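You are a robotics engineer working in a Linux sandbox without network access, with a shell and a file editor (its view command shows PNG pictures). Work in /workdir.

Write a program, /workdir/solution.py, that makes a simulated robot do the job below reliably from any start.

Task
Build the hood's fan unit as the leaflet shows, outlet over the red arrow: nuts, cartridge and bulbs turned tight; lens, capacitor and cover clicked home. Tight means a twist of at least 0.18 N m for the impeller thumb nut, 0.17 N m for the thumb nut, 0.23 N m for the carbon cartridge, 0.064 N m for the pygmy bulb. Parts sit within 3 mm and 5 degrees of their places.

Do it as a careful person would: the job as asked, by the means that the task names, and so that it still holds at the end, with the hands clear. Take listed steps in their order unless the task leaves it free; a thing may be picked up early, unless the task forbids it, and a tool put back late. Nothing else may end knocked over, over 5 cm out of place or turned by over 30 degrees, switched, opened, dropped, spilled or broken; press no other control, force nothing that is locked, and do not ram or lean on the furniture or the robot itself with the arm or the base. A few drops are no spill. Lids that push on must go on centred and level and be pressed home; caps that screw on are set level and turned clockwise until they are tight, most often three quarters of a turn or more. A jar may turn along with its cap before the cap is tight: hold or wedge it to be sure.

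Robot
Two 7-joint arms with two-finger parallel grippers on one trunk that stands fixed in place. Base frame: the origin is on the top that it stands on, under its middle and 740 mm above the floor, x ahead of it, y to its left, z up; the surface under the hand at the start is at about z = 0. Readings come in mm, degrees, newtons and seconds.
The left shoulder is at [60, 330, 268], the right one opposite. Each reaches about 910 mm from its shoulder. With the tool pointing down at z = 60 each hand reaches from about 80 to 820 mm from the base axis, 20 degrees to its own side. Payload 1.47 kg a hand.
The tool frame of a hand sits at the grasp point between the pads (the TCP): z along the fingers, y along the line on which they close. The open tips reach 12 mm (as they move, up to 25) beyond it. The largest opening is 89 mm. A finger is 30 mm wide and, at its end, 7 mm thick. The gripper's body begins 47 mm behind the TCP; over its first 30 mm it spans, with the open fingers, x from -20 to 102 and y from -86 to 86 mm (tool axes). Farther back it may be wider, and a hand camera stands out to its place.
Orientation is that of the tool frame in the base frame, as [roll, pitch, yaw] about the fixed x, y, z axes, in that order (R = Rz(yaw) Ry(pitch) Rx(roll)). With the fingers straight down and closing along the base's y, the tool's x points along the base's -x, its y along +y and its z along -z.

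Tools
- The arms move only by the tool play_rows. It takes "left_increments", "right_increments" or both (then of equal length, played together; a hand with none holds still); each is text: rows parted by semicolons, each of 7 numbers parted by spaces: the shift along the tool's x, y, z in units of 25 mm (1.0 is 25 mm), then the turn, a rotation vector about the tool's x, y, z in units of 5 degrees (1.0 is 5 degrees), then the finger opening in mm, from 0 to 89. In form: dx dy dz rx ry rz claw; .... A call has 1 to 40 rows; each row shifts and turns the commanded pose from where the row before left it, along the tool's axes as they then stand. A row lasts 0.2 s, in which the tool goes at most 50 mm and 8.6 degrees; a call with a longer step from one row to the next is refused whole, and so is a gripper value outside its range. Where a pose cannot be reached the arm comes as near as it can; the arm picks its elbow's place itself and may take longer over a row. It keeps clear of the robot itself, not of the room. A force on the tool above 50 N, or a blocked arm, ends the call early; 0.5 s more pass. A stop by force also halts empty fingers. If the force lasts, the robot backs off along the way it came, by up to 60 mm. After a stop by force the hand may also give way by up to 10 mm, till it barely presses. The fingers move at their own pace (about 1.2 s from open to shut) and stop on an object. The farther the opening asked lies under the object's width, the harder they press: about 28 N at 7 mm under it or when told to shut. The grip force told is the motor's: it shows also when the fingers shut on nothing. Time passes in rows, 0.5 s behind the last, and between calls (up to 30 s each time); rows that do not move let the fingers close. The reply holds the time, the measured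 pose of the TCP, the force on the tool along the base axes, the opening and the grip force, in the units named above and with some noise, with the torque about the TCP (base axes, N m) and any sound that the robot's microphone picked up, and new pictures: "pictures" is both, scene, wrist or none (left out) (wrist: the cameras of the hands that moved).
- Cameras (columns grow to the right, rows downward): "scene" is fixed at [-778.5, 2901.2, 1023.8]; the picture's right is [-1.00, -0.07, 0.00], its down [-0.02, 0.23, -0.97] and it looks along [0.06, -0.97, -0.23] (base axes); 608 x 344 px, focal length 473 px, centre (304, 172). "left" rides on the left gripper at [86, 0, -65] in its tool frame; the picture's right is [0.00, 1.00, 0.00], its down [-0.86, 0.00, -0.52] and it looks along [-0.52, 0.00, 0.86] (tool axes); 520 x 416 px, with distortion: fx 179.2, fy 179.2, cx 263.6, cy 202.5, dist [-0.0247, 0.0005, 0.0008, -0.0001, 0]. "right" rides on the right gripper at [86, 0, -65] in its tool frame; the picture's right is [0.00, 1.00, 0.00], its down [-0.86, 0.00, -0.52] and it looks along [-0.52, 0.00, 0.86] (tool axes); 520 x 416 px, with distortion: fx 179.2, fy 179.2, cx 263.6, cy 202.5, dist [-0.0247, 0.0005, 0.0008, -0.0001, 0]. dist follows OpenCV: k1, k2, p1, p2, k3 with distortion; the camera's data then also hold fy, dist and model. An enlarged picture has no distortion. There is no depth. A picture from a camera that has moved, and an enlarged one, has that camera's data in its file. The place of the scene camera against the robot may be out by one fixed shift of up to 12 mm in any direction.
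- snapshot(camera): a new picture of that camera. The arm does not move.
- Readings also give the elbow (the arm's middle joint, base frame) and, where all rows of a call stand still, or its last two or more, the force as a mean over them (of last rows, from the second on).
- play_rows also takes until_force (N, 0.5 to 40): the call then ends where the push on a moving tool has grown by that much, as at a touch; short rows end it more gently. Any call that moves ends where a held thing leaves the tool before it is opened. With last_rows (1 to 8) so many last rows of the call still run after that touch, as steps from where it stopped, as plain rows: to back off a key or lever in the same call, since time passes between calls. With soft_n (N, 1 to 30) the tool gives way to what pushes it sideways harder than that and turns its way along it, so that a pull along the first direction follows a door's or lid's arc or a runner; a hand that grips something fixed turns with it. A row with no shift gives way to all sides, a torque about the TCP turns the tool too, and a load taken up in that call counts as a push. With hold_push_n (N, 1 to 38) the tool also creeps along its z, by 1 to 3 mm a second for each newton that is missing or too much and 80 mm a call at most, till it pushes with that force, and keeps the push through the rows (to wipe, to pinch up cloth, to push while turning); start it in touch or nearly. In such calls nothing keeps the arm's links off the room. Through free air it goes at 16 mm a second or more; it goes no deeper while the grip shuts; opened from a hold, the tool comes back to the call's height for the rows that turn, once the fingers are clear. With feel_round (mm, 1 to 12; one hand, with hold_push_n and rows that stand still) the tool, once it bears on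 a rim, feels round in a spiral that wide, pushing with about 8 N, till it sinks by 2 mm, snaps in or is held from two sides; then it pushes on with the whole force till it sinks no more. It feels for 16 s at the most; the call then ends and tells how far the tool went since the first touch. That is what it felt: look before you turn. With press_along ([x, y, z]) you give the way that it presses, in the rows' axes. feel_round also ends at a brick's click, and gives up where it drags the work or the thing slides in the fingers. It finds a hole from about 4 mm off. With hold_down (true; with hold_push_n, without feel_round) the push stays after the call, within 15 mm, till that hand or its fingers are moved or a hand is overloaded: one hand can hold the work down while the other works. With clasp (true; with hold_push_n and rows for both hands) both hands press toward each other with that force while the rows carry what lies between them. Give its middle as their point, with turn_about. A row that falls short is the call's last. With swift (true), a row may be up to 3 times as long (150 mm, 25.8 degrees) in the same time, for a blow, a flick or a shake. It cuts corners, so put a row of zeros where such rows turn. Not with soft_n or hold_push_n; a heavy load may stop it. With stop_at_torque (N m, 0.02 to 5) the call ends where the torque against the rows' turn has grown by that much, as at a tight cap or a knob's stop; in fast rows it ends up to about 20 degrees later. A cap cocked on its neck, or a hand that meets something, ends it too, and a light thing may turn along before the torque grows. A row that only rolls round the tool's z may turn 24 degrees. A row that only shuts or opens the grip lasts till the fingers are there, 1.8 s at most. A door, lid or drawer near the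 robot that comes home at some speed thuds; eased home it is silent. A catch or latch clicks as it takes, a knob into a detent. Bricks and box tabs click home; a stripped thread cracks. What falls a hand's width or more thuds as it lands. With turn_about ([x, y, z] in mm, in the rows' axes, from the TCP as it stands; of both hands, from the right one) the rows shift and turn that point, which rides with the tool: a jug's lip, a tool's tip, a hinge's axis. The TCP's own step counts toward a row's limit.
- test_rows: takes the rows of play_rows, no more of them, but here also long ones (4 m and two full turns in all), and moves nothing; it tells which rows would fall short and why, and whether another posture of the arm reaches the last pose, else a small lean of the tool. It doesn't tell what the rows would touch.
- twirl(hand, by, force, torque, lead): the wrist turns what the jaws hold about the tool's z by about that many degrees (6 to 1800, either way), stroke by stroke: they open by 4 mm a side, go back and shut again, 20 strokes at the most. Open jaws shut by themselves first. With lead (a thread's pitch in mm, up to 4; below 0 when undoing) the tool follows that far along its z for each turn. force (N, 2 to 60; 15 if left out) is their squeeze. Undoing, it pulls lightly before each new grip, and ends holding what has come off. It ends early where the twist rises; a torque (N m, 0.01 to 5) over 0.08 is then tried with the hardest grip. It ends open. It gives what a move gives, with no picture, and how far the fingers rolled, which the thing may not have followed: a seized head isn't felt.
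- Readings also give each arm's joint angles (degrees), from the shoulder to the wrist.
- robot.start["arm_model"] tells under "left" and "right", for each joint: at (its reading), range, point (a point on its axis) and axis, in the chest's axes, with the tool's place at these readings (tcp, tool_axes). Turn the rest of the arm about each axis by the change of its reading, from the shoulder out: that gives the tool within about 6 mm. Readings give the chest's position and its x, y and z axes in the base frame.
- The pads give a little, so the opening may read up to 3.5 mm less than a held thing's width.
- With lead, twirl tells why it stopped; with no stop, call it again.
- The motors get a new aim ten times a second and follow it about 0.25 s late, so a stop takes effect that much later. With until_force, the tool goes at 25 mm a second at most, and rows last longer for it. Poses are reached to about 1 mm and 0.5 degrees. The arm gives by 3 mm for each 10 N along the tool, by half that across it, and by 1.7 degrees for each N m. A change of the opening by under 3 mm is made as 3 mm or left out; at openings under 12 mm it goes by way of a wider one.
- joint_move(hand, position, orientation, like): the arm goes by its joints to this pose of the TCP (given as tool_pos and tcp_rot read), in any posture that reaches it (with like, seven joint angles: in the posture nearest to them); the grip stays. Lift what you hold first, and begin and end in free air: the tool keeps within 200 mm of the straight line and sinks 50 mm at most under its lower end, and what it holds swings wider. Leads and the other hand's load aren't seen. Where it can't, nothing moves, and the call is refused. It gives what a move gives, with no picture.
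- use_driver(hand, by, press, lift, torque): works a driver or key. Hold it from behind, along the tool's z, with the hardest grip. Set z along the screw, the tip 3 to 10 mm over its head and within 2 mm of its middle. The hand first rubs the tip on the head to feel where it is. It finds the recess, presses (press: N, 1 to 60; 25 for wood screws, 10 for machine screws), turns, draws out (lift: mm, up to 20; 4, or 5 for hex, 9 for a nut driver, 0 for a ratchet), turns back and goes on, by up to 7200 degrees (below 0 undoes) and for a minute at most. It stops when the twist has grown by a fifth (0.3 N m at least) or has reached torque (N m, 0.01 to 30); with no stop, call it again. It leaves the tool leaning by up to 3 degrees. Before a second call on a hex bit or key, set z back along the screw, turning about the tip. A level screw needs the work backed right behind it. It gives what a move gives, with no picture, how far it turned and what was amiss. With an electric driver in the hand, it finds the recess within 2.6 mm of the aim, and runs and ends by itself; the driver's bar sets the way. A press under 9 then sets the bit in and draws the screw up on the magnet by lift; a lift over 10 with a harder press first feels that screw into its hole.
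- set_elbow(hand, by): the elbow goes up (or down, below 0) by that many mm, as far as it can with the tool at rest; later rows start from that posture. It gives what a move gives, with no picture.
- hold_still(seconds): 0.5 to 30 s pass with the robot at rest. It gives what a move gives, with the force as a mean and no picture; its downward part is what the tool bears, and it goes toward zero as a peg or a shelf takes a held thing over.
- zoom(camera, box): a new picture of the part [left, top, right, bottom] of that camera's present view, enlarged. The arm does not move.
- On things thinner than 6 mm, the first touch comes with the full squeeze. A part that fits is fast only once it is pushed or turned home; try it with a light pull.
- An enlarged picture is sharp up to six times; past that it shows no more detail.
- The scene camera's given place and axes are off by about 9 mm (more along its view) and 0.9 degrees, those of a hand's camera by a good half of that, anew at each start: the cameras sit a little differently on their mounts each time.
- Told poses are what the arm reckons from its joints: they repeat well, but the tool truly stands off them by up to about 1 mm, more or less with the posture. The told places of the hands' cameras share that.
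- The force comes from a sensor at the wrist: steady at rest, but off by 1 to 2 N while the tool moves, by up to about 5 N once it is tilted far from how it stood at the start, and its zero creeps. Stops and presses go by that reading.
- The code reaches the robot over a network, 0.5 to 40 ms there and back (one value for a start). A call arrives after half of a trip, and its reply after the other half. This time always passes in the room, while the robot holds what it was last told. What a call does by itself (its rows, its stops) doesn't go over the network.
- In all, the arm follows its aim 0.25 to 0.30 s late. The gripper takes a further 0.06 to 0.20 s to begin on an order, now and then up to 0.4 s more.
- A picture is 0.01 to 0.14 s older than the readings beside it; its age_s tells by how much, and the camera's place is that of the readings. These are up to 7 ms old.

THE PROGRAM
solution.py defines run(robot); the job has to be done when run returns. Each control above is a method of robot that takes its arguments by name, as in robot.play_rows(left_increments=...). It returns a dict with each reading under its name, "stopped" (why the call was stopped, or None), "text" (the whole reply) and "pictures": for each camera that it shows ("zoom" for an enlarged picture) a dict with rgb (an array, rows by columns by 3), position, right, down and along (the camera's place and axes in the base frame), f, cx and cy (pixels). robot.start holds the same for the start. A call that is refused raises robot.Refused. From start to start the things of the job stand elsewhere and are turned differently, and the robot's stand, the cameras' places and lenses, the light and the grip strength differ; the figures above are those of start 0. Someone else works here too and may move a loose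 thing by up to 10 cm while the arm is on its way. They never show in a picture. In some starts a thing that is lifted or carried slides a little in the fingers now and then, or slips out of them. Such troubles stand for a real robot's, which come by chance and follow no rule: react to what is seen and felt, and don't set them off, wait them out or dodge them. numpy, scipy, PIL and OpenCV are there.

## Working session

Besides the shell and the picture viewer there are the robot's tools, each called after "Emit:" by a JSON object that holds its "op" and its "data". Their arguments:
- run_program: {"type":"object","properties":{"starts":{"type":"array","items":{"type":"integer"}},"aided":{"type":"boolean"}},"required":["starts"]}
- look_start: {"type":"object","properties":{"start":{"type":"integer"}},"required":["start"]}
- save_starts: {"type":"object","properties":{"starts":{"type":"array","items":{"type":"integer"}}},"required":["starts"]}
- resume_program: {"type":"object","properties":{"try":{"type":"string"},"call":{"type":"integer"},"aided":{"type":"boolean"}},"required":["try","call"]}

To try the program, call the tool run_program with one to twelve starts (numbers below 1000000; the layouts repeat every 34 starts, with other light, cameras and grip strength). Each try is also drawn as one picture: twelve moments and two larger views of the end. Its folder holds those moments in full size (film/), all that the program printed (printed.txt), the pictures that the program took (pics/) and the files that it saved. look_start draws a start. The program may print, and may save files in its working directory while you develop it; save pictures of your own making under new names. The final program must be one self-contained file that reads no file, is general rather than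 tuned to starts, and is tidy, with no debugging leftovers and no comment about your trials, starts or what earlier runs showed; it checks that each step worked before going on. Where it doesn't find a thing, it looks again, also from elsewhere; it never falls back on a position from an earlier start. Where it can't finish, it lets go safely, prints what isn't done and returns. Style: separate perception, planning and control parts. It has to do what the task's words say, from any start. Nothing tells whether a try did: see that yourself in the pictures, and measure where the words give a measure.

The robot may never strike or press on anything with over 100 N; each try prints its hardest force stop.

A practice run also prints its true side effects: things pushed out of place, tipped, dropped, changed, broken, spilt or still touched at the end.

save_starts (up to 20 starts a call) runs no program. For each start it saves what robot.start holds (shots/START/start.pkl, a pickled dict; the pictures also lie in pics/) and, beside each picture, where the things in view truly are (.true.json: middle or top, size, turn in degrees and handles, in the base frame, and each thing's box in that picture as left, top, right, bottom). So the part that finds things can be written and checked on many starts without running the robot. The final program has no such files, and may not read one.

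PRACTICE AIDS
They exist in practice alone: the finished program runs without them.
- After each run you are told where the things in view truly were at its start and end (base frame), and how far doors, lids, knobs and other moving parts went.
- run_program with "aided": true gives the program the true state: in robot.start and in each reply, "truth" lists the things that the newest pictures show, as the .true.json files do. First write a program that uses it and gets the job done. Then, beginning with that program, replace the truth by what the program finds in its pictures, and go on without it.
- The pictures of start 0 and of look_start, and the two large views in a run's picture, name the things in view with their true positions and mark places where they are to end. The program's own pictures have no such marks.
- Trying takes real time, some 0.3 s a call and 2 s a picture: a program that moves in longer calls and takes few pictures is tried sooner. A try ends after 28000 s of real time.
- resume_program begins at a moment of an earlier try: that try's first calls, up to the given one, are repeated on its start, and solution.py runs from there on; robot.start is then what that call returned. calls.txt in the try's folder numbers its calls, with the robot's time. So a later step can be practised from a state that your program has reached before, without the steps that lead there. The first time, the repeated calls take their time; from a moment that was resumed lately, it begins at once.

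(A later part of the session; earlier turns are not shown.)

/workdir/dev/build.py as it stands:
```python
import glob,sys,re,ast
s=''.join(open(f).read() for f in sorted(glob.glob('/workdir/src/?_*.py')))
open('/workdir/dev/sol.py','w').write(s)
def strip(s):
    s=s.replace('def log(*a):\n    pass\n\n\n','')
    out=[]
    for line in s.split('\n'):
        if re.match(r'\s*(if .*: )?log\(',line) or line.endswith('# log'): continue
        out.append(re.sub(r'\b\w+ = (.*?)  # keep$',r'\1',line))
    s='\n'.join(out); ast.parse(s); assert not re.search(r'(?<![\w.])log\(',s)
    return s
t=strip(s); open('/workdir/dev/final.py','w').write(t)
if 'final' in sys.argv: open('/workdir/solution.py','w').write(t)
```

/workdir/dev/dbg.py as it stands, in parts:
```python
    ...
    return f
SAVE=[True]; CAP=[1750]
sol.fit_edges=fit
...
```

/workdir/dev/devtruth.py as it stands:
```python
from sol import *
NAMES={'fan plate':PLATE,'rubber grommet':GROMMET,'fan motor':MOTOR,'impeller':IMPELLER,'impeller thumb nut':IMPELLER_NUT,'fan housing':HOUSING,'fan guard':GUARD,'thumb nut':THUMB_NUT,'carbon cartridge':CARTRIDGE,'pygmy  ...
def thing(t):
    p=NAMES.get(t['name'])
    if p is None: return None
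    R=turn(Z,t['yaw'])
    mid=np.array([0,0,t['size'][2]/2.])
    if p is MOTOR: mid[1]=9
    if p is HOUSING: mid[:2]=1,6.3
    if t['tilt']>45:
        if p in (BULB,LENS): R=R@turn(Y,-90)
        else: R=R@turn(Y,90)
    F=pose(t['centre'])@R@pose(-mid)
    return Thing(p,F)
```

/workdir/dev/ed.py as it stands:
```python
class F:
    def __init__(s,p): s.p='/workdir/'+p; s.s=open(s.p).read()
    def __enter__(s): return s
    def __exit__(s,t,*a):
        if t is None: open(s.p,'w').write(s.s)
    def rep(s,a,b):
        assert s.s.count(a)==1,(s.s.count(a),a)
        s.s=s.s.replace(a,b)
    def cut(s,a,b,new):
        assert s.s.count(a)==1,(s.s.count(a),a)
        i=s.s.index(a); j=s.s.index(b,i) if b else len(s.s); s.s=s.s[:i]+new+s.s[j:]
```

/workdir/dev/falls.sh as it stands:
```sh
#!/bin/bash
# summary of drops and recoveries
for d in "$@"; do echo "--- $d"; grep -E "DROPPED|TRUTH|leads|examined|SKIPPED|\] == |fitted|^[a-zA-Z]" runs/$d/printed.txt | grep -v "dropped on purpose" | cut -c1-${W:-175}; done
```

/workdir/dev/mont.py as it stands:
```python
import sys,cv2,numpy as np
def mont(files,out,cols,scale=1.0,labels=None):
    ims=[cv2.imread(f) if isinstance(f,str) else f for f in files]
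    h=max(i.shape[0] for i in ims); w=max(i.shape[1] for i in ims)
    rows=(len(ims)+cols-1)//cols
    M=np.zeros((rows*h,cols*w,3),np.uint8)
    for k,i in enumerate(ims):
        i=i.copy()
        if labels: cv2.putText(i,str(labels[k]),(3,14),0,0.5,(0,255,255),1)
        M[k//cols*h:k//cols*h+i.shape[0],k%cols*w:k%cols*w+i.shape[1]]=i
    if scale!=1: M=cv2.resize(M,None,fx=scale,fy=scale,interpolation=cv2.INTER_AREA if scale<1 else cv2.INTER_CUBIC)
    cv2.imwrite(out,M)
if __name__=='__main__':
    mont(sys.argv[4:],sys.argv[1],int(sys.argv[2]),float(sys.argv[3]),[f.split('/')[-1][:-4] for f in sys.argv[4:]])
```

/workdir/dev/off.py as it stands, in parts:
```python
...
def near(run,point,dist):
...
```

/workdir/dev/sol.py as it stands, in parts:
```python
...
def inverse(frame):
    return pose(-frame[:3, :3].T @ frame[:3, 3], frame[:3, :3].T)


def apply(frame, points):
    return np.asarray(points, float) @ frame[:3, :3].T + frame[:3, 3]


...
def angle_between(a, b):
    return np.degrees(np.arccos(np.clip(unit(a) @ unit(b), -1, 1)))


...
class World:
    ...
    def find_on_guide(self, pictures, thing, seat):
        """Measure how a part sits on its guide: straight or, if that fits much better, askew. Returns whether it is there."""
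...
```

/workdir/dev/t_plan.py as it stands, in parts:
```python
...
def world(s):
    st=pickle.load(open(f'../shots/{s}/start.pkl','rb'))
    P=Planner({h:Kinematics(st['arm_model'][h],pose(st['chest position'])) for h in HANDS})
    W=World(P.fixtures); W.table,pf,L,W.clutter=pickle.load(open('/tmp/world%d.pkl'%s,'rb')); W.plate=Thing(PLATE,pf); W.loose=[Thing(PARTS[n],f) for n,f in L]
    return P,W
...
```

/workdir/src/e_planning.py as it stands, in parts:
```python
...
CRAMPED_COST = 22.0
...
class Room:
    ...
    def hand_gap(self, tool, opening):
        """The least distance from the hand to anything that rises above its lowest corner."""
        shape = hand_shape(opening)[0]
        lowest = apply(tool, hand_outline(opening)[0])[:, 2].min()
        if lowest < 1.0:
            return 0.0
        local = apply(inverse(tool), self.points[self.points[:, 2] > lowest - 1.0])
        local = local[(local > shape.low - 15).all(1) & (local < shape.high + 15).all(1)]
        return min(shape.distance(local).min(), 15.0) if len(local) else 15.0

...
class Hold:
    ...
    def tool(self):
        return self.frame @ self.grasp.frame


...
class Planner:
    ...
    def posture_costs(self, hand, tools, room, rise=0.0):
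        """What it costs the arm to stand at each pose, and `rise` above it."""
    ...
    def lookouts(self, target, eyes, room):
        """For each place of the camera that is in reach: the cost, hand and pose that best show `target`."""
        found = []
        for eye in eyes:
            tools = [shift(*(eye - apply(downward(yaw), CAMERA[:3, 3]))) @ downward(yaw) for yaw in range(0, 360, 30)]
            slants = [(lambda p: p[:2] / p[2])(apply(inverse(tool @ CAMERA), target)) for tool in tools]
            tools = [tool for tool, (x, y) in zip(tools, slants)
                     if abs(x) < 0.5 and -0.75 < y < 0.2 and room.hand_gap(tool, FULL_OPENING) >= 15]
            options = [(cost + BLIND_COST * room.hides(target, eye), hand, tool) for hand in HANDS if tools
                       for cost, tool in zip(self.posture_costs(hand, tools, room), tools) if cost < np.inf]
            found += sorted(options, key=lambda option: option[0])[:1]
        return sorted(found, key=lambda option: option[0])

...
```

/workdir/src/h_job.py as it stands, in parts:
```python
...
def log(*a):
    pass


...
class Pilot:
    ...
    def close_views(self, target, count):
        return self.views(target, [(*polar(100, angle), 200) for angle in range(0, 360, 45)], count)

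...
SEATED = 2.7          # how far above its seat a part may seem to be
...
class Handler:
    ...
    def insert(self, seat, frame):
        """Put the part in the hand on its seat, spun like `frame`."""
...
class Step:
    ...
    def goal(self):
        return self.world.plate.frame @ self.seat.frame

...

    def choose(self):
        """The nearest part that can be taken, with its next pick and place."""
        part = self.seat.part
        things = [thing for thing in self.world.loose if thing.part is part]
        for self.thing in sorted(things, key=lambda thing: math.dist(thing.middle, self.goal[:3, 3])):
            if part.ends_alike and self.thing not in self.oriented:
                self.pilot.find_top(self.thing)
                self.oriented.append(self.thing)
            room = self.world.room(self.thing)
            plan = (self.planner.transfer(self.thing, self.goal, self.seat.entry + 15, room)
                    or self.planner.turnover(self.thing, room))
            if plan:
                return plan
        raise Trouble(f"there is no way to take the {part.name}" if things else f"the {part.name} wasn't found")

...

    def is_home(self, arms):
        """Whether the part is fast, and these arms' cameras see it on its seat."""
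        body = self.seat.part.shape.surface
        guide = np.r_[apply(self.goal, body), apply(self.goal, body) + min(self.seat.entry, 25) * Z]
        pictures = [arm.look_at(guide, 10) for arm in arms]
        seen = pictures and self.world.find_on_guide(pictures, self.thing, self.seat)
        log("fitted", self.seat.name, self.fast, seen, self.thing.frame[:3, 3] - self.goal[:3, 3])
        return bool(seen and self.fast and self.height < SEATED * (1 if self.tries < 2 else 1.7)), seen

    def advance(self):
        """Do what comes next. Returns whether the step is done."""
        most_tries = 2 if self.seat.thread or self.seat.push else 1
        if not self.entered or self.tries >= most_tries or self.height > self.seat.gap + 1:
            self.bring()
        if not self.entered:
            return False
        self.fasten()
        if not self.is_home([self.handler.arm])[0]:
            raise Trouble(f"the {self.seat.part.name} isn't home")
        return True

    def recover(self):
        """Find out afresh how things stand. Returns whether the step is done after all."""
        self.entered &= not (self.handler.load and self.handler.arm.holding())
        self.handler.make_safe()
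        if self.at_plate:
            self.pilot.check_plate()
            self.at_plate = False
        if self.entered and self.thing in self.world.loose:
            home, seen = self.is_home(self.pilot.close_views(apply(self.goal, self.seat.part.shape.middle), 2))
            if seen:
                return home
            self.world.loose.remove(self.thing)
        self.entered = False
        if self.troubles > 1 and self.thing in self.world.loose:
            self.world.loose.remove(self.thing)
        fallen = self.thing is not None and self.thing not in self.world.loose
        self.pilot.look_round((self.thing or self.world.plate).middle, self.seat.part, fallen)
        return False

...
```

```bash
cd /workdir; python - <<'E'
import sys; sys.path.insert(0,'dev')
from ed import F
with F('src/h_job.py') as f:
    f.rep('''    def choose(self):
''','''    def sits_within(self, height):
        """Whether the part sits straight over its seat, and less than this above it."""
        frame = self.thing.frame
        return self.height < height and math.dist(frame[:2, 3], self.goal[:2, 3]) < 4.5 and angle_between(frame[:3, 2], Z) < 4

    def choose(self):
''')
    f.rep('''    def is_home(self, arms):
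        """Whether the part is fast, and these arms' cameras see it on its seat."""
''','''    def is_on_guide(self, arms):
        """Whether these arms' cameras see the part on its guide."""
''')
    f.rep('''        seen = pictures and self.world.find_on_guide(pictures, self.thing, self.seat)
        log("fitted", self.seat.name, self.fast, seen, self.thing.frame[:3, 3] - self.goal[:3, 3])
        return bool(seen and self.fast and self.height < SEATED * (1 if self.tries < 2 else 1.7)), seen
''','''        seen = bool(pictures) and self.world.find_on_guide(pictures, self.thing, self.seat)
        log("fitted", self.seat.name, self.fast, seen, self.thing.frame[:3, 3] - self.goal[:3, 3])
        return seen

    def is_home(self):
        return self.fast and self.sits_within(SEATED * (1 if self.tries < 2 else 1.7))
''')
    f.rep('''or self.tries >= most_tries or self.height > self.seat.gap + 1:''','''or self.tries >= most_tries or not self.sits_within(self.seat.gap + 1):''')
    f.rep('''        if not self.is_home([self.handler.arm])[0]:''','''        if not (self.is_on_guide([self.handler.arm]) and self.is_home()):''')
    f.rep('''            home, seen = self.is_home(self.pilot.close_views(apply(self.goal, self.seat.part.shape.middle), 2))
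            if seen:
                return home
''','''            if self.is_on_guide(self.pilot.close_views(apply(self.goal, self.seat.part.shape.middle), 2)):
                return self.is_home()
''')
E
python dev/build.py; awk '/SAVED before capacitor/{p=1} /SAVED before lens/{p=0} p' runs/040_start197/printed.txt | cut -c1-150; dev/falls.sh 040_start199 | head -50
```

```text
[727 1098] #### SAVED before capacitor real 2284 cpu 104 mem 350
[730 1107] confirm capacitor [-0.45 -1.08] 0.692 146 0.0
[730 1107] ends capacitor [np.float32(1.2679856), np.float32(1.4624004)] 1.0
[730 1107] == capacitor left 5 5.625 2.538 True
[733 1110] confirm capacitor [0.02 0.32] 0.861 108 0.009
[736 1115] confirm capacitor [0.09 0.1 ] 0.87 108 0.009
[738 1119] gripped [ 0.02 -0.34  2.84] 24.8 24.8 27.1 [-0.2 -0.5  0.3]
[739 1119] confirm capacitor [ 0.56 -0.68] 0.873 71 0.0
[743 1126] in hand [-0.09 -0.13 -0.49] [-0.22  0.65  0.58] 0.94 84
[744 1126] plate [-0.04 -0.94  0.46] [ 0.   -0.    0.37] 0.831 1005
[747 1131] pushed 3 [ 0.11 -0.48  1.93] [0.2 0.5 1.4]
[757 1145] HEARD ['heard: snap']
[757 1145] pressed 30.0 [0.7  0.44 0.01] [ 0.4 -1.3  1.7] True
[761 1148] on guide 0 [ 0.26  0.13 -0.18] 0.879 99
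[761 1148] fitted capacitor True True [ 0.26  0.13 -0.18]
--- 040_start199
[90 72] == grommet 1 left 0 0.032 0.011 True
[119 139] fitted grommet 1 True True [0.08 0.97 1.15]
[119 139] == grommet 2 right 0 0.002 0.867 True
[145 184] fitted grommet 2 True True [-0.29  0.14  0.67]
[145 184] == grommet 3 left 0 0.0 0.013 True
grommet 3: the left arm did not get through: stopped in row 33 (left hand): the held thing left the tool; the commanded pose is now the measured one
[196 264] leads [(0.75, [308.0, -103.0, 16.0], 0, 30), (0.56, [270.0, -144.0, 25.0], 0, 2)]
[211 304] examined 3 0.842 [ 308.74 -102.92   16.5 ] 0.0 0
[211 304] == grommet 3 left 3 3.128 3.098 True
[232 339] fitted grommet 3 True True [-0.01  0.24 -1.08]
[232 339] == motor left 0 0.007 0.007 True
[251 364] fitted motor True True [0.01 0.16 0.17]
[251 364] == impeller right 0 0.0 0.027 True
impeller: the right arm did not get through: stopped in row 13 (right hand): the held thing left the tool; the commanded pose is now the measured one
[310 447] leads [(0.96, [236.0, 105.0, 18.0], 0, 12), (0.44, [147.0, -186.0, 67.0], 90, 10)]
[322 497] examined 3 0.969 [236.16 106.19  18.  ] 0.0 0
[322 497] == impeller right 1 0.0 0.027 True
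[343 528] fitted impeller True True [-0.5  -0.2  -0.89]
[343 528] == impeller nut left 0 0.001 2.537 True
[424 674] fitted impeller nut True True [-0.26 -0.22 -1.48]
[424 674] == housing right 1 0.0 3.923 True
housing: the housing slipped out
[463 728] leads [(0.67, [471.0, 80.0, 45.0], 0, 16)]
[476 767] examined 3 0.775 [472.36  78.49  46.67] 0.436 5
[476 767] examined spun 0.8 [472.36  78.48  46.67] 0.435 3
[476 767] == housing left 1 0.112 3.919 True
housing: the housing isn't where it was
[503 810] leads [(0.65, [390.0, 85.0, 45.0], 0, 15)]
[516 853] examined 3 0.749 [389.59  86.86  45.  ] 0.0 0
[516 853] == housing right 1 0.0 3.923 True
[538 893] fitted housing True True [-0.2  -0.8   0.18]
[538 893] == guard right 28 4.172 4.213 True
[558 920] fitted guard True True [ 0.24  0.36 -0.72]
[558 920] == thumb nut 1 right 0 0.0 0.006 True
[629 1035] fitted thumb nut 1 True True [-0.58  0.44 -0.31]
[629 1035] == thumb nut 2 right 0 0.001 1.266 True
[699 1150] fitted thumb nut 2 True True [-0.16  0.26 -0.62]
[699 1150] == cartridge right 0 0.0 0.173 True
[733 1198] fitted cartridge True True [-0.85 -0.53  0.14]
[733 1198] == bulb 1 left 25 2.085 2.004 False
[756 1244] == bulb 1 left 9 1.0 1.0 False
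[774 1268] == bulb 1 right 7 1.041 1.333 True
[852 1404] fitted bulb 1 True True [-1.15  0.16  0.53]
[852 1404] == bulb 2 right 3 1.245 1.024 True
[920 1507] fitted bulb 2 True True [ 0.03 -0.05  0.94]
[920 1507] == cover left 13 1.033 1.217 True
[956 1563] fitted cover True True [ 0.4  0.1 -1.9]
[964 1577] == capacitor right 6 1.893 1.105 False
[983 1610] == capacitor left 1 0.002 5.685 True
```

```bash
cd /workdir; python dev/mont.py v/a.png 5 0.55 $(for d in runs/040_start1{88,90,91,92,95,96,97,98,99}; do c=$(grep "fitted capacitor" $d/printed.txt | tail -1 | sed 's/^\[\([0-9]*\) .*/\1/'); ls $d/f_c$(printf %04d $c)*capacitor* | head -1; done) | tail -1; cd dev; OMP_NUM_THREADS=1 timeout 300 python -m cProfile -s cumtime t_plan.py 1 2>&1 | head -40 | cut -c1-150
```

```text
1 114s bulb 1: r21 8,0 > r3 1,1 | lens: r12 4,1 > r17 3,3
         29181464 function calls (29165338 primitive calls) in 114.911 seconds

   Ordered by: cumulative time

   ncalls  tottime  percall  cumtime  percall filename:lineno(function)
    407/1    0.006    0.000  114.914  114.914 {built-in method builtins.exec}
        1    0.018    0.018  114.914  114.914 t_plan.py:1(<module>)
      169    0.311    0.002  108.524    0.642 sol.py:1468(holds)
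       18    0.003    0.000   96.802    5.378 sol.py:1506(transfer)
    16612   25.999    0.002   68.032    0.004 sol.py:1354(hand_gap)
     9516    0.109    0.000   66.372    0.007 sol.py:1461(crowding)
     3888    0.238    0.000   44.038    0.011 sol.py:1447(posture_costs)
        2    0.003    0.002   42.432   21.216 sol.py:1489(stopovers)
   788519   30.739    0.000   30.739    0.000 {method 'reduce' of 'numpy.ufunc' objects}
   104329    0.055    0.000   27.870    0.000 _methods.py:66(_all)
    37252    0.071    0.000   27.807    0.001 {method 'all' of 'numpy.ndarray' objects}
     6624    5.454    0.001   25.862    0.004 sol.py:1266(postures)
    10917    0.121    0.000   17.904    0.002 sol.py:1438(closeness)
   233562   11.879    0.000   11.962    0.000 sol.py:64(apply)
    21836    0.323    0.000   11.718    0.001 sol.py:1256(links)
    10917    1.158    0.000    9.995    0.001 sol.py:1429(self_gap)
    19872    1.373    0.000    8.241    0.000 sol.py:1222(two_turns)
   160940    2.994    0.000    8.199    0.000 numeric.py:1556(cross)
    59616    3.376    0.000    7.976    0.000 sol.py:1216(angle_about)
    74828    3.658    0.000    7.529    0.000 sol.py:1209(rotations)
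    21836    1.030    0.000    6.394    0.000 sol.py:1248(joint_points)
       30    0.006    0.000    4.656    0.155 sol.py:1579(sweep)
   483504    1.272    0.000    4.642    0.000 numeric.py:1482(moveaxis)
   155324    1.542    0.000    3.960    0.000 sol.py:41(turn)
    43672    0.483    0.000    3.454    0.000 sol.py:1258(chain)
   967008    1.799    0.000    2.797    0.000 numeric.py:1420(normalize_axis_tuple)
        2    0.001    0.000    2.483    1.241 sol.py:1589(calibration_sweep)
   133504    1.412    0.000    2.419    0.000 function_base.py:26(linspace)
   180916    0.387    0.000    2.410    0.000 fromnumeric.py:69(_wrapreduction)
     9801    0.142    0.000    2.296    0.000 sol.py:245(distance)
    32751    1.681    0.000    2.067    0.000 sol.py:1436(<genexpr>)
   820108    1.382    0.000    1.890    0.000 _twodim_base_impl.py:176(eye)
    12447    1.506    0.000    1.870    0.000 sol.py:1364(gap)
    90513    1.382    0.000    1.831    0.000 sol.py:225(distance)
```

View /workdir/v/a.png

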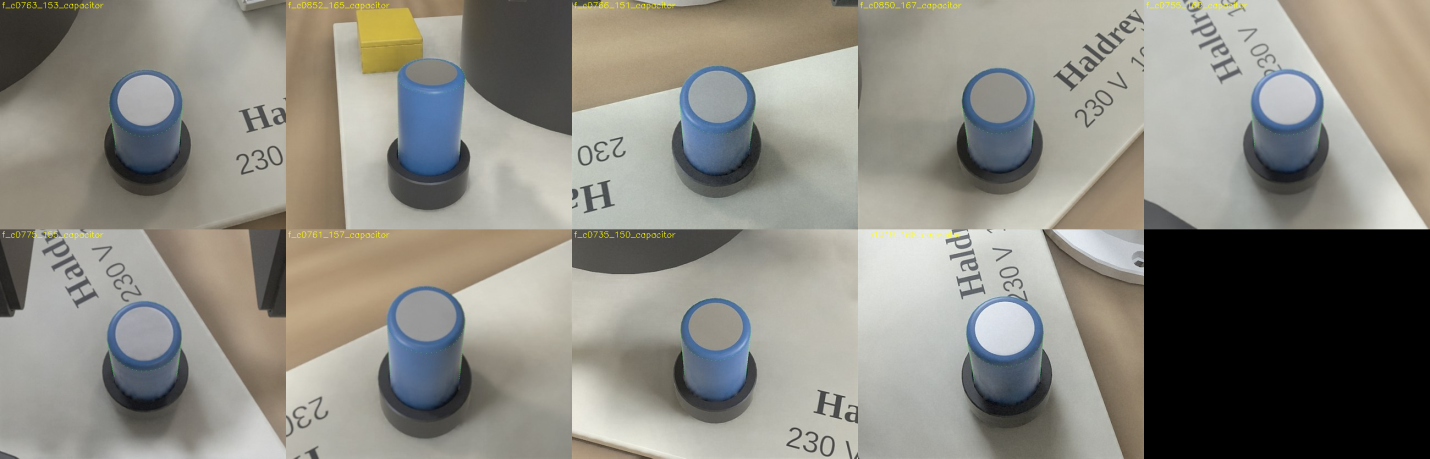

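```bash
cd /workdir; python - <<'E'
import sys; sys.path.insert(0,'dev')
from ed import F
with F('src/e_planning.py') as f:
    f.rep('''for cost, tool in zip(self.posture_costs(hand, tools, room), tools) if cost < np.inf]''','''for cost, tool in zip(self.posture_costs(hand, tools, room), tools) if cost < CRAMPED_COST]''')
    f.rep('''        local = apply(inverse(tool), self.points[self.points[:, 2] > lowest - 1.0])
''','''        near = self.points[np.abs(self.points[:, 1] - tool[1, 3]) < 240]
        local = apply(inverse(tool), near[(near[:, 2] > lowest - 1.0) & (np.abs(near[:, 0] - tool[0, 3]) < 240)])
''')
E
python dev/build.py; python dev/undef.py; sed -i 's/CAP=\[1750\]/CAP=[1600]/' dev/dbg.py; cat solution.py
```

```text
unused local edges rims
unused local edges kinds
unused local hand_shape slab
unused local hand_shape finger
unused local hand_shape linkage
unused local hand_shape side
unused local pinch tool
unused local fit_edges gradient
unused local review missing
unused local free_spots score
unused local resting_place key
unused local plate_shift after
unused local lookouts eye
unused local clear_above aside
unused local route height
unused local tiles step
unused local carrying_height track
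unused local withdraw away
unused local is_on_guide guide
unused globals ['run']
unused methods []
unread attrs []
unread fields []
unknown attrs []
long lines [809, 959, 1093, 1520, 1588, 2334]
import sys
sys.path.insert(0,'/workdir/dev')
from dbg import *
def run(robot):
    keep_falls(); full(robot)
```

Emit:
{"op": "run_program", "data": {"starts": [179,184,185,186,223,230,200,202,203,227]}}

```text
start 179: the program ran to its end; ended at 1291 s after 827 calls; force stops 0; side effects: none; picture: runs/042_start179/film.png
truly, at the start (base frame, mm): fan plate middle [344.0, -110.0, 60.0], turned -90.0 degrees; rubber grommet middle [88.0, -34.0, 5.0], turned -100.0 degrees; rubber grommet middle [159.0, -19.0, 5.0], turned 99.0 degrees; rubber grommet middle [166.0, -154.0, 5.0], turned -11.0 degrees; fan motor middle [261.0, 126.0, 30.0], turned -117.0 degrees; impeller middle [235.0, 355.0, 18.0], turned -3.0 degrees; fan housing middle [469.0, 198.0, 45.0], turned -89.0 degrees; fan guard middle [282.0, -389.0, 11.0], turned -86.0 degrees; impeller thumb nut middle [158.0, 180.0, 14.0], turned -9.0 degrees; thumb nut middle [102.0, -212.0, 9.0], turned -62.0 degrees; thumb nut middle [257.0, -611.0, 9.0], turned -130.0 degrees; carbon cartridge middle [467.0, -346.0, 20.0], turned -89.0 degrees; pygmy bulb middle [463.0, 381.0, 13.0], turned -25.0 degrees; pygmy bulb middle [620.0, 136.0, 13.0], turned -6.0 degrees; lamp lens middle [503.0, -476.0, 25.0], turned -95.0 degrees; capacitor middle [512.0, -243.0, 12.0], turned 7.0 degrees
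truly, at the end (base frame, mm): fan plate middle [344.0, -110.0, 60.0], turned -90.0 degrees; rubber grommet middle [409.0, -65.0, 17.0], turned 113.0 degrees; rubber grommet middle [353.0, -34.0, 17.0], turned -133.0 degrees; fan motor middle [381.0, -65.0, 51.0], turned -91.0 degrees; impeller middle [373.0, -66.0, 78.0], turned -158.0 degrees; fan housing middle [379.0, -66.0, 57.0], turned -90.0 degrees; fan guard middle [373.0, -65.0, 113.0], turned -90.0 degrees; impeller thumb nut middle [372.0, -65.0, 82.0], turned -66.0 degrees; thumb nut middle [372.0, -154.0, 115.0], turned 23.0 degrees; carbon cartridge middle [373.0, -65.0, 126.0], turned 0.0 degrees; pygmy bulb middle [407.0, -222.0, 51.0], turned 14.0 degrees; pygmy bulb middle [337.0, -222.0, 51.0], turned 133.0 degrees; lamp lens middle [372.0, -222.0, 50.0], turned 90.0 degrees; capacitor middle [254.0, -140.0, 38.0], turned -149.0 degrees; terminal cover middle [254.0, -20.0, 23.0], turned 90.0 degrees
38 1145] pushed 3 [ 0.4  -0.12 13.84] [ 3.  -0.2 -3.5]
[739 1150] STOPPED stopped in row 3 (left hand): it sank and bears again, or is held from two sides; the commanded pose is now the measured one
[740 1152] pushed 8 [-2.7  -0.62  1.44] [ 2.4  0.8 -0.8]
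[744 1154] test_rows (row 2: the arm would meet the other arm; short by 1.0 mm and 3.0 degrees; another posture of the arm reaches the last pose)
[744 1154] no glide False
[752 1168] HEARD ['heard: snap']
[752 1168] pressed 30.0 [ 0.09 -0.71  0.49] [ 0.3 -0.1  0.3] True
[756 1171] on guide 0 [0.2  0.38 0.47] [ 0.  0. -0.] 0.97 99
[756 1171] fitted capacitor True True [0.2  0.38 0.47]
[756 1171] #### SAVED before lens real 2352 cpu 104 mem 363
[758 1172] REFUSED joint_move was refused: it found no way there; nothing moved
[760 1178] no glide True
[764 1183] confirm lens [0.53 1.93] 0.743 676 0.0
[764 1183] ends lens [np.float32(0.3385887), np.float32(0.5165205)] 0.849
[764 1183] == lens right 15 1.007 1.39 False
[767 1200] confirm lens [-2.23 -0.05] 0.687 676 0.0
[769 1203] confirm lens [-2.02  0.06] 0.554 599 0.0
[772 1208] gripped [-0.36  0.43  0.08] 75.9 76 22.3 [ 0.8  0.1 -0.3]
[773 1208] confirm lens [-2.95 -0.94] 0.572 454 0.0
[777 1218] in hand [ 1.42 -0.25 -0.6 ] [0.56 0.28 0.26] 0.652 447
[777 1218] in hand [ 1.09 -0.26 -0.3 ] [0.69 1.29 0.09] 0.546 440
[777 1218] in hand [ 1.63  0.25 -1.51] [ 1.96  0.88 -0.45] 0.461 442
[777 1218] in hand [ 1.21 -0.4  -0.17] [0.34 1.17 0.27] 0.607 442
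[780 1224] set down -4.663
[783 1227] == lens left 16 3.005 3.421 True
[785 1229] REFUSED joint_move was refused: it found no way there; nothing moved
[787 1235] no glide True
[787 1235] REFUSED joint_move was refused: it found no way there; nothing moved
[792 1243] confirm lens [2.62 1.62] 1.045 676 0.0
[794 1246] confirm lens [-0.03  0.32] 0.938 576 0.0
[796 1250] gripped [-0.06 -0.39 -0.25] 49.9 50 24.6 [ 1.9  1.4 -2.5]
[797 1250] confirm lens [0.14 0.56] 0.857 551 0.0
[801 1257] in hand [ 0.01 -0.26  0.87] [-0.05  0.53  0.1 ] 0.716 552
[802 1257] plate [ 0.01  0.02 -0.24] [0.   0.   0.06] 0.803 2577
[804 1266] pushed 3 [ 1.52 -0.31 -0.33] [ 1.7  0.  -2.2]
[812 1281] HEARD ['heard: snap']
[812 1281] pressed 30.0 [ 0.95 -1.19 -0.5 ] [-3.1 10.7 23.5] False
[816 1284] on guide 0 [ 0.41  0.23 -0.22] [-0.  0. -0.] 1.099 343
[816 1284] fitted lens True True [ 0.41  0.23 -0.22]
[818 1285] REFUSED joint_move was refused: it found no way there; nothing moved
The fan unit is built.
[820 1291] END real 2519 cpu 125 mem 363

start 184: the program ran to its end; ended at 1368 s after 850 calls; force stops 0; side effects: none; picture: runs/042_start184/film.png
truly, at the start (base frame, mm): fan plate middle [300.0, 329.0, 60.0], turned -91.0 degrees; rubber grommet middle [255.0, 561.0, 5.0], turned -77.0 degrees; rubber grommet middle [271.0, 647.0, 5.0], turned 93.0 degrees; rubber grommet middle [320.0, 555.0, 5.0], turned -34.0 degrees; fan motor middle [171.0, 826.0, 30.0], turned 63.0 degrees; impeller middle [19.0, 480.0, 18.0], turned 21.0 degrees; fan housing middle [541.0, 721.0, 45.0], turned 48.0 degrees; fan guard middle [176.0, 34.0, 11.0], turned 166.0 degrees; impeller thumb nut middle [70.0, 698.0, 14.0], turned -110.0 degrees; thumb nut middle [131.0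, -135.0, 9.0], turned 171.0 degrees; thumb nut middle [367.0, -16.0, 9.0], turned -4.0 degrees; carbon cartridge middle [422.0, 96.0, 20.0], turned -87.0 degrees; pygmy bulb middle [478.0, 429.0, 33.0], turned -91.0 degrees; pygmy bulb middle [476.0, 373.0, 33.0], turned -91.0 degrees; lamp lens middle [525.0, -49.0, 25.0], turned -89.0 degrees; capacitor middle [486.0, 218.0, 12.0], turned 115.0 degrees
truly, at the end (base frame, mm): fan plate middle [300.0, 329.0, 60.0], turned -91.0 degrees; rubber grommet middle [311.0, 405.0, 17.0], turned -135.0 degrees; rubber grommet middle [310.0, 343.0, 17.0], turned -140.0 degrees; rubber grommet middle [365.0, 373.0, 17.0], turned -1.0 degrees; fan motor middle [338.0, 373.0, 51.0], turned -92.0 degrees; impeller middle [328.0, 374.0, 78.0], turned -11.0 degrees; fan housing middle [334.0, 373.0, 57.0], turned -91.0 degrees; fan guard middle [329.0, 373.0, 113.0], turned -91.0 degrees; impeller thumb nut middle [329.0, 373.0, 82.0], turned 72.0 degrees; thumb nut middle [327.0, 284.0, 115.0], turned -33.0 degrees; thumb nut middle [330.0, 462.0, 115.0], turned 110.0 degrees; carbon cartridge middle [329.0, 373.0, 126.0], turned 178.0 degrees; pygmy bulb middle [361.0, 216.0, 51.0], turned -166.0 degrees; pygmy bulb middle [291.0, 217.0, 51.0], turned 180.0 degrees; lamp lens middle [326.0, 216.0, 50.0], turned -91.0 degrees; capacitor middle [209.0, 300.0, 38.0], turned -85.0 degrees
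w 4 (left hand): the held thing left the tool; the commanded pose is now the measured one
lens: the left arm did not get through: stopped in row 4 (left hand): the held thing left the tool; the commanded pose is now the measured one
[743 1158] no glide True
[757 1173] no glide True
[764 1182] leads [(0.76, [499.0, -53.0, 25.0], 90, 24)]
[770 1223] no glide True
[777 1235] no glide True
[777 1235] REFUSED joint_move was refused: it found no way there; nothing moved
[782 1242] examined 3 0.722 [500.86 -52.    25.  ] 90.0 0
[782 1242] confirm lens [-1.66 -0.48] 0.781 1857 0.009
[782 1242] sighted []
[782 1242] sighted []
[782 1242] sighted []
[785 1248] confirm lens [2.07 0.99] 0.96 676 0.0
[785 1248] ends lens [np.float32(0.45826626), np.float32(0.525074)] -0.54
[788 1255] no glide True
[792 1262] confirm lens [-1.88 -0.75] 0.59 661 0.0
[792 1262] ends lens [np.float32(0.35316586), np.float32(0.5241084)] -1.302
[792 1262] == lens right 15 1.023 1.119 False
[795 1281] confirm lens [-2.53 -0.6 ] 0.649 676 0.0
[797 1284] confirm lens [-1.04 -0.26] 0.513 623 0.0
[801 1290] gripped [ 0.7  -0.31 -0.12] 75.8 76 23.2 [0.2 0.2 1.1]
[802 1290] confirm lens [-2.78 -0.8 ] 0.607 476 0.0
[806 1297] in hand [0.37 0.58 0.18] [-0.02 -0.38 -0.21] 0.494 479
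[806 1297] in hand [ 5.65  0.13 -3.73] [ 0.21 -0.15 -0.  ] 0.69 465
[806 1297] in hand [1.16 0.21 0.3 ] [ 0.05  4.88 -0.29] 0.307 421
[806 1297] in hand [3.93 0.31 0.21] [ 0.03 -1.3  -0.12] 0.455 477
[808 1301] set down 0.333
[811 1304] == lens left 17 3.089 3.03 True
[814 1314] no glide True
[818 1321] confirm lens [ 1.12 -0.09] 0.855 341 0.0
[820 1324] confirm lens [0.01 0.02] 0.691 411 0.0
[822 1327] gripped [-0.29 -0.45 -0.05] 50.0 50 22.8 [-2.3 -0.8 -1.3]
[823 1327] confirm lens [-0.23 -0.41] 0.576 417 0.0
[827 1336] in hand [ 1.35 -0.23 -0.66] [-0.09 -1.06 -0.18] 1.025 426
[828 1336] plate [1.07 1.17 0.28] [-0.   -0.   -0.08] 0.779 2224
[830 1345] pushed 3 [ 0.49 -0.11  4.24] [-4.1 -1.6 -1.8]
[831 1346] pushed 8 [0.79 0.09 1.44] [-3.5 -1.1 -0.1]
[839 1359] HEARD ['heard: snap']
[839 1359] pressed 30.0 [ 0.6  -0.06 -0.35] [ 0.2  0.7 -0.2] True
[843 1362] on guide 0 [-0.16  0.51 -0.08] [-0. -0.  0.] 0.702 351
[843 1362] on guide 4 [-0.15  0.62  0.18] [-0. -0.  0.] 0.729 353
[843 1362] on guide 8 [-0.17  0.72  0.44] [-0. -0.  0.] 0.729 353
[843 1362] on guide 12 [-0.29  0.79  0.76] [-0. -0.  0.] 0.781 445
[843 1362] fitted lens True True [-0.29  0.79  0.76]
The fan unit is built.
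[846 1368] END real 2745 cpu 187 mem 359

start 185: the program ran to its end; ended at 2530 s after 1555 calls; force stops 0; side effects: none; picture: runs/042_start185/film.png
truly, at the start (base frame, mm): fan plate middle [344.0, -210.0, 60.0], turned -90.0 degrees; rubber grommet middle [219.0, -12.0, 5.0], turned -144.0 degrees; rubber grommet middle [43.0, 89.0, 5.0], turned -97.0 degrees; rubber grommet middle [210.0, 294.0, 5.0], turned 177.0 degrees; fan motor middle [326.0, 19.0, 30.0], turned -94.0 degrees; impeller middle [296.0, 158.0, 18.0], turned -88.0 degrees; fan housing middle [487.0, 177.0, 45.0], turned 11.0 degrees; fan guard middle [202.0, -510.0, 11.0], turned -17.0 degrees; impeller thumb nut middle [135.0, -60.0, 14.0], turned 101.0 degrees; thumb nut middle [240.0, -669.0, 9.0], turned 128.0 degrees; thumb nut middle [595.0, -527.0, 9.0], turned 176.0 degrees; carbon cartridge middle [440.0, -472.0, 20.0], turned 51.0 degrees; pygmy bulb middle [509.0, 8.0, 13.0], turned 166.0 degrees; pygmy bulb middle [515.0, -128.0, 33.0], turned -88.0 degrees; lamp lens middle [469.0, -595.0, 38.0], turned -90.0 degrees; capacitor middle [518.0, -349.0, 12.0], turned 52.0 degrees
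truly, at the end (base frame, mm): fan plate middle [344.0, -210.0, 60.0], turned -90.0 degrees; rubber grommet middle [354.0, -197.0, 17.0], turned 80.0 degrees; rubber grommet middle [408.0, -165.0, 17.0], turned -98.0 degrees; rubber grommet middle [354.0, -133.0, 17.0], turned -172.0 degrees; fan motor middle [381.0, -165.0, 51.0], turned -91.0 degrees; impeller middle [372.0, -165.0, 78.0], turned 179.0 degrees; fan housing middle [379.0, -166.0, 57.0], turned -90.0 degrees; fan guard middle [372.0, -165.0, 113.0], turned -90.0 degrees; impeller thumb nut middle [372.0, -165.0, 82.0], turned 84.0 degrees; thumb nut middle [372.0, -254.0, 115.0], turned -50.0 degrees; thumb nut middle [372.0, -76.0, 115.0], turned -71.0 degrees; carbon cartridge middle [372.0, -165.0, 126.0], turned 0.0 degrees; pygmy bulb middle [407.0, -322.0, 51.0], turned 148.0 degrees; pygmy bulb middle [337.0, -322.0, 51.0], turned 165.0 degrees; lamp lens middle [372.0, -322.0, 50.0], turned -90.0 degrees; capacitor middle [254.0, -240.0, 38.0], turned -179.0 degrees
3 2368] gripped [-0.53 -0.76 -0.39] 24.9 24.8 27.4 [-0.3 -0.5  0.5]
[1444 2368] confirm capacitor [-0.56  0.32] 0.711 90 0.05
[1448 2375] in hand [ 0.69 -0.19  0.16] [ 0.83  0.01 -0.16] 0.756 90
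[1449 2375] plate [-3.26  0.56  3.62] [-0.   -0.   -0.23] 0.817 958
[1451 2379] pushed 3 [-0.06 -0.61 12.68] [-0.2 -0.4 -0.1]
[1453 2397] pushed 8 [-0.06 -2.31  0.48] [-0.6  4.7 14.2]
capacitor: the left arm did not get through: out of reach
[1464 2411] REFUSED joint_move was refused: it found no way there; nothing moved
[1466 2418] no glide True
[1479 2427] plate match [ 3.16 -0.8 ] 0.759 3928
[1480 2434] no glide True
[1480 2434] REFUSED joint_move was refused: it found no way there; nothing moved
[1488 2445] on guide 0 [-1.66  0.05 -0.03] [-0. -0.  0.] 0.738 202
[1488 2445] on guide 4 [-1.84  0.05  0.41] [-0. -0.  0.] 0.802 202
[1488 2445] fitted capacitor False True [-1.84  0.05  0.41]
[1493 2462] HEARD ['heard: snap']
[1493 2462] pressed 30.0 [ 0.12 -0.26 -1.76] [-1.7  1.3  3. ] True
[1497 2464] on guide 0 [-1.51  0.78  0.57] [0. 0. 0.] 0.339 109
[1497 2464] on guide 4 [-1.5   0.93  1.76] [-0. -0.  0.] 0.442 113
[1497 2464] on guide 8 [-1.05  0.84  5.33] [-0. -0.  0.] 0.226 115
[1497 2464] on guide 12 [-1.06  0.87  9.97] [-0. -0.  0.] 0.231 121
[1497 2464] on guide 16 [-1.45  1.12 15.88] [ 0. -0.  0.] 0.366 145
[1497 2464] on guide 3 [-1.78  2.01  0.65] [ 0.79 -0.46  0.  ] 0.954 109
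[1497 2464] fitted capacitor True True [-1.78  2.01  0.65]
[1497 2464] #### SAVED before lens real 4016 cpu 321 mem 356
[1499 2466] REFUSED joint_move was refused: it found no way there; nothing moved
[1501 2473] no glide True
[1505 2480] confirm lens [0.05 0.31] 1.03 676 0.007
[1505 2480] ends lens [np.float32(0.49125385), np.float32(0.26777172)] 1.0
[1505 2480] == lens right 11 3.019 3.011 True
[1508 2484] confirm lens [-0.53  0.24] 0.846 676 0.0
[1510 2487] confirm lens [-0.18 -0.04] 0.867 581 0.0
[1512 2491] gripped [0.15 0.01 0.28] 50.0 50 22.7 [0.2 0.5 0.4]
[1513 2491] confirm lens [-0.56 -0.24] 0.725 469 0.0
[1517 2497] in hand [ 0.17 -0.27 -1.38] [-0.14  1.57  0.15] 1.051 471
[1518 2497] plate [-0.33  0.37 -3.17] [0.   0.   0.01] 0.882 2689
[1521 2507] pushed 3 [-0.58  0.32  3.11] [0.2 0.2 0.5]
[1530 2522] HEARD ['heard: snap']
[1530 2522] pressed 30.0 [ 1.21 -0.15 -0.59] [0.1 0.4 0.6] True
[1534 2525] on guide 0 [ 0.4   0.38 -0.66] [-0. -0. -0.] 0.969 356
[1534 2525] fitted lens True True [ 0.4   0.38 -0.66]
The fan unit is built.
[1537 2530] END real 4116 cpu 326 mem 356

start 186: the program ran to its end; ended at 1374 s after 842 calls; force stops 0; side effects: none; picture: runs/042_start186/film.png
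truly, at the start (base frame, mm): fan plate middle [344.0, -10.0, 60.0], turned -90.0 degrees; rubber grommet middle [336.0, 261.0, 5.0], turned -156.0 degrees; rubber grommet middle [274.0, 233.0, 5.0], turned -170.0 degrees; fan motor middle [119.0, 104.0, 30.0], turned 158.0 degrees; impeller middle [235.0, 472.0, 18.0], turned -174.0 degrees; fan housing middle [484.0, 450.0, 45.0], turned 74.0 degrees; fan guard middle [249.0, -288.0, 11.0], turned -20.0 degrees; impeller thumb nut middle [172.0, 217.0, 14.0], turned 71.0 degrees; thumb nut middle [309.0, -429.0, 9.0], turned -105.0 degrees; thumb nut middle [181.0, -14.0, 9.0], turned 68.0 degrees; carbon cartridge middle [484.0, -255.0, 20.0], turned -90.0 degrees; pygmy bulb middle [453.0, 209.0, 13.0], turned -164.0 degrees; pygmy bulb middle [645.0, 225.0, 13.0], turned -135.0 degrees; lamp lens middle [488.0, -450.0, 25.0], turned -149.0 degrees; capacitor middle [503.0, -153.0, 12.0], turned 151.0 degrees; terminal cover middle [511.0, -17.0, 11.0], turned -81.0 degrees
truly, at the end (base frame, mm): fan plate middle [344.0, -10.0, 60.0], turned -90.0 degrees; rubber grommet middle [408.0, 34.0, 17.0], turned -33.0 degrees; rubber grommet middle [354.0, 67.0, 17.0], turned -2.0 degrees; fan motor middle [367.0, 43.0, 51.0], turned 29.0 degrees; impeller middle [372.0, 34.0, 78.0], turned -9.0 degrees; fan housing middle [379.0, 34.0, 57.0], turned -90.0 degrees; fan guard middle [372.0, 34.0, 113.0], turned 90.0 degrees; impeller thumb nut middle [372.0, 35.0, 82.0], turned 13.0 degrees; thumb nut middle [372.0, -54.0, 115.0], turned 94.0 degrees; thumb nut middle [372.0, 124.0, 115.0], turned -175.0 degrees; carbon cartridge middle [372.0, 34.0, 126.0], turned -1.0 degrees; pygmy bulb middle [337.0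, -122.0, 51.0], turned 45.0 degrees; pygmy bulb middle [407.0, -122.0, 51.0], turned -166.0 degrees; lamp lens middle [372.0, -122.0, 50.0], turned -90.0 degrees; capacitor middle [254.0, -40.0, 38.0], turned -122.0 degrees; terminal cover middle [254.0, 80.0, 23.0], turned 90.0 degrees
acitor right 8 6.597 1.001 False
[728 1184] confirm capacitor [-0.4 -0.3] 0.752 145 0.043
[731 1188] confirm capacitor [ 0.54 -0.35] 0.8 145 0.061
[733 1192] gripped [-0.09  0.38 -0.49] 24.8 24.8 28.0 [ 0.  -1.3 -1.2]
[734 1192] confirm capacitor [0.56 0.2 ] 0.744 82 0.031
[738 1200] in hand [ 1.26  0.1  -0.62] [-0.14  0.98 -0.13] 0.851 94
[742 1206] set down 0.896
[745 1208] == capacitor left 6 1.066 1.215 True
[747 1212] REFUSED joint_move was refused: it found no way there; nothing moved
[749 1217] no glide True
[753 1223] confirm capacitor [ 0.54 -3.01] 0.834 145 0.052
[755 1226] confirm capacitor [-1.09 -0.61] 0.762 143 0.052
[758 1231] gripped [0.46 0.46 0.31] 24.8 24.8 22.8 [-0.4 -0.4  1.2]
[759 1231] confirm capacitor [-0.33 -0.72] 0.746 63 0.062
[763 1239] in hand [ 0.98 -0.09 -0.47] [ 0.25 -1.32  0.09] 0.967 61
[764 1239] plate [-0.7  -1.29  0.76] [-0.    0.    0.19] 0.909 1913
[767 1244] pushed 3 [ 0.5   0.1  -1.86] [-0.2  0.1  2.2]
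[776 1260] HEARD ['heard: snap']
[776 1260] pressed 30.0 [ 0.27 -0.39  0.35] [-1.1  0.8  2.7] True
[780 1262] on guide 0 [ 0.04 -0.01 -0.1 ] [-0. -0.  0.] 0.98 99
[780 1262] fitted capacitor True True [ 0.04 -0.01 -0.1 ]
[780 1262] #### SAVED before lens real 2544 cpu 110 mem 364
[783 1269] no glide True
[787 1275] confirm lens [-0.25  0.58] 0.687 676 0.0
[787 1275] ends lens [np.float32(0.34050345), np.float32(0.5165634)] 0.826
[787 1275] == lens right 14 1.117 1.01 False
[791 1300] confirm lens [-0.32  0.13] 0.761 633 0.0
[794 1304] confirm lens [ 0.12 -0.09] 0.673 676 0.0
[796 1308] gripped [-0.3   0.08  0.28] 75.9 76 24.6 [ 0.3 -1.  -1.1]
[797 1308] confirm lens [-0.57 -0.32] 0.71 601 0.0
[801 1316] in hand [-0.21 -0.08 -0.64] [-0.32  0.05 -0.06] 0.888 600
[804 1321] set down 0.712
[807 1324] == lens right 11 3.225 3.022 True
[810 1329] confirm lens [ 0.52 -1.3 ] 0.749 433 0.0
[812 1332] confirm lens [-0.27  0.14] 0.704 504 0.013
[814 1336] gripped [ 0.01 -0.12  0.44] 50.2 50 23.5 [ 0.  -0.9 -1.3]
[815 1336] confirm lens [0.6  0.02] 0.861 470 0.008
[819 1342] in hand [-0.13 -0.41 -1.35] [ 0.25  0.31 -0.03] 1.123 469
[820 1342] plate [ 0.62  1.28 -1.24] [ 0.   -0.   -0.09] 0.868 2688
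[822 1352] pushed 3 [1.11 0.37 2.26] [-0.3 -1.4 -0.5]
[831 1366] HEARD ['heard: snap']
[831 1366] pressed 30.0 [ 0.07 -0.28  0.05] [-1.7 -1.6  0.9] True
[835 1369] on guide 0 [-0.17 -0.01 -0.3 ] [ 0.  0. -0.] 1.152 345
[835 1369] fitted lens True True [-0.17 -0.01 -0.3 ]
The fan unit is built.
[838 1374] END real 2703 cpu 132 mem 364

start 223: the program ran to its end; ended at 1485 s after 947 calls; force stops 0; side effects: none; picture: runs/042_start223/film.png
truly, at the start (base frame, mm): fan plate middle [329.0, 115.0, 60.0], turned -88.0 degrees; rubber grommet middle [164.0, 155.0, 5.0], turned -27.0 degrees; fan motor middle [255.0, 333.0, 30.0], turned -167.0 degrees; impeller middle [167.0, 493.0, 18.0], turned -104.0 degrees; fan housing middle [540.0, 421.0, 45.0], turned 26.0 degrees; fan guard middle [270.0, -176.0, 11.0], turned -90.0 degrees; impeller thumb nut middle [426.0, 633.0, 14.0], turned -104.0 degrees; thumb nut middle [190.0, -403.0, 9.0], turned 50.0 degrees; thumb nut middle [242.0, -349.0, 9.0], turned -115.0 degrees; carbon cartridge middle [484.0, -155.0, 20.0], turned -90.0 degrees; pygmy bulb middle [311.0, 447.0, 13.0], turned 150.0 degrees; pygmy bulb middle [524.0, 86.0, 13.0], turned -179.0 degrees; lamp lens middle [520.0, -291.0, 25.0], turned -113.0 degrees; capacitor middle [505.0, -48.0, 12.0], turned 111.0 degrees; terminal cover middle [522.0, 16.0, 11.0], turned 179.0 degrees; leaflet middle [673.0, 70.0, 133.0], turned -90.0 degrees
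truly, at the end (base frame, mm): fan plate middle [328.0, 115.0, 60.0], turned -88.0 degrees; rubber grommet middle [391.0, 162.0, 17.0], turned 128.0 degrees; fan motor middle [350.0, 169.0, 51.0], turned 31.0 degrees; impeller middle [354.0, 161.0, 78.0], turned -155.0 degrees; fan housing middle [362.0, 161.0, 57.0], turned -88.0 degrees; fan guard middle [355.0, 161.0, 113.0], turned -88.0 degrees; impeller thumb nut middle [355.0, 161.0, 82.0], turned 144.0 degrees; thumb nut middle [358.0, 72.0, 115.0], turned 95.0 degrees; thumb nut middle [351.0, 250.0, 115.0], turned 165.0 degrees; carbon cartridge middle [355.0, 161.0, 126.0], turned 1.0 degrees; pygmy bulb middle [326.0, 3.0, 51.0], turned 68.0 degrees; pygmy bulb middle [396.0, 6.0, 51.0], turned 127.0 degrees; lamp lens middle [361.0, 4.0, 50.0], turned -88.0 degrees; capacitor middle [240.0, 81.0, 38.0], turned 150.0 degrees; terminal cover middle [235.0, 201.0, 23.0], turned 93.0 degrees
e capacitor real 2587 cpu 138 mem 352
[841 1300] REFUSED joint_move was refused: it found no way there; nothing moved
[843 1306] no glide True
[847 1315] confirm capacitor [1.43 2.34] 0.755 147 0.009
[847 1315] ends capacitor [np.float32(1.2039981), np.float32(1.3794954)] 1.0
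[847 1315] == capacitor right 6 5.794 1.351 True
[850 1325] no glide True
[854 1333] confirm capacitor [-1.84 -2.87] 0.8 145 0.052
[858 1338] confirm capacitor [ 0.13 -0.64] 0.84 144 0.052
[863 1345] gripped [0.33 0.72 0.51] 24.8 24.8 27.5 [ 0.  -0.2 -0.4]
[864 1345] confirm capacitor [ 1.2  -1.06] 0.697 76 0.0
[868 1354] in hand [0.66 0.14 0.16] [-0.41 -0.78 -0.18] 0.779 68
[869 1354] plate [-0.35  0.56 -0.59] [-0.   -0.   -0.03] 0.79 1517
[872 1359] pushed 3 [ 0.14  0.55 -1.44] [-0.3 -0.4  0.1]
[880 1375] HEARD ['heard: snap']
[880 1375] pressed 30.0 [-0.21  0.44  0.3 ] [-0.2 -1.5  1.1] True
[884 1378] on guide 0 [ 0.25 -0.09  0.81] [ 0. -0.  0.] 0.98 101
[884 1378] fitted capacitor True True [ 0.25 -0.09  0.81]
[884 1378] #### SAVED before lens real 2675 cpu 144 mem 352
[887 1381] confirm lens [-0.04  0.07] 0.836 675 0.007
[887 1381] ends lens [np.float32(0.42222977), np.float32(0.4235356)] -1.0
[887 1381] == lens right 21 1.026 1.1 False
[890 1399] confirm lens [-2.23  1.62] 0.648 676 0.0
[894 1404] confirm lens [-3.34 -0.06] 0.619 538 0.007
[897 1408] gripped [-0.19 -0.42  0.01] 75.9 76 23.9 [ 1.  -0.4  0.2]
[898 1408] confirm lens [ 0.54 -1.4 ] 0.52 401 0.007
[902 1415] in hand [0.47 0.59 2.09] [ 0.04 -0.51  0.11] 0.629 403
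[902 1415] in hand [-0.24  0.17  3.14] [-0.41 -0.48  0.25] 0.675 401
[902 1415] in hand [-2.85  0.44  1.25] [ 0.11  0.97 -0.2 ] 0.668 389
[902 1415] in hand [1.08 0.19 1.68] [-0.23 -3.82  0.17] 0.421 446
[905 1420] set down -4.534
[908 1423] == lens right 10 3.02 3.107 True
[911 1428] confirm lens [1.17 1.97] 0.867 463 0.034
[913 1431] confirm lens [-0.71 -0.15] 0.824 521 0.0
[915 1435] gripped [ 0.52  0.34 -0.86] 50.0 50 23.2 [ 0.4 -0.4  0.6]
[916 1435] confirm lens [-0.09  0.29] 0.773 620 0.0
[920 1444] in hand [ 0.34 -0.64 -1.08] [-0.01  0.15  0.16] 0.693 625
[921 1444] plate [ 0.14 -0.5   0.33] [-0.   -0.   -0.29] 0.801 2903
[924 1455] pushed 3 [0.07 0.23 0.85] [ 0.8 -0.5 -0.1]
[932 1473] HEARD ['heard: snap']
[932 1473] pressed 30.0 [ 0.27 -0.21 -1.42] [ 0.2 -1.1  0.8] True
[936 1476] on guide 0 [-0.11  0.26 -1.42] [-0. -0.  0.] 0.803 422
[936 1476] fitted lens True True [-0.11  0.26 -1.42]
The fan unit is built.
[939 1484] END real 2827 cpu 164 mem 352

start 230: the program ran to its end; ended at 1709 s after 1076 calls; force stops 0; side effects: none; picture: runs/042_start230/film.png
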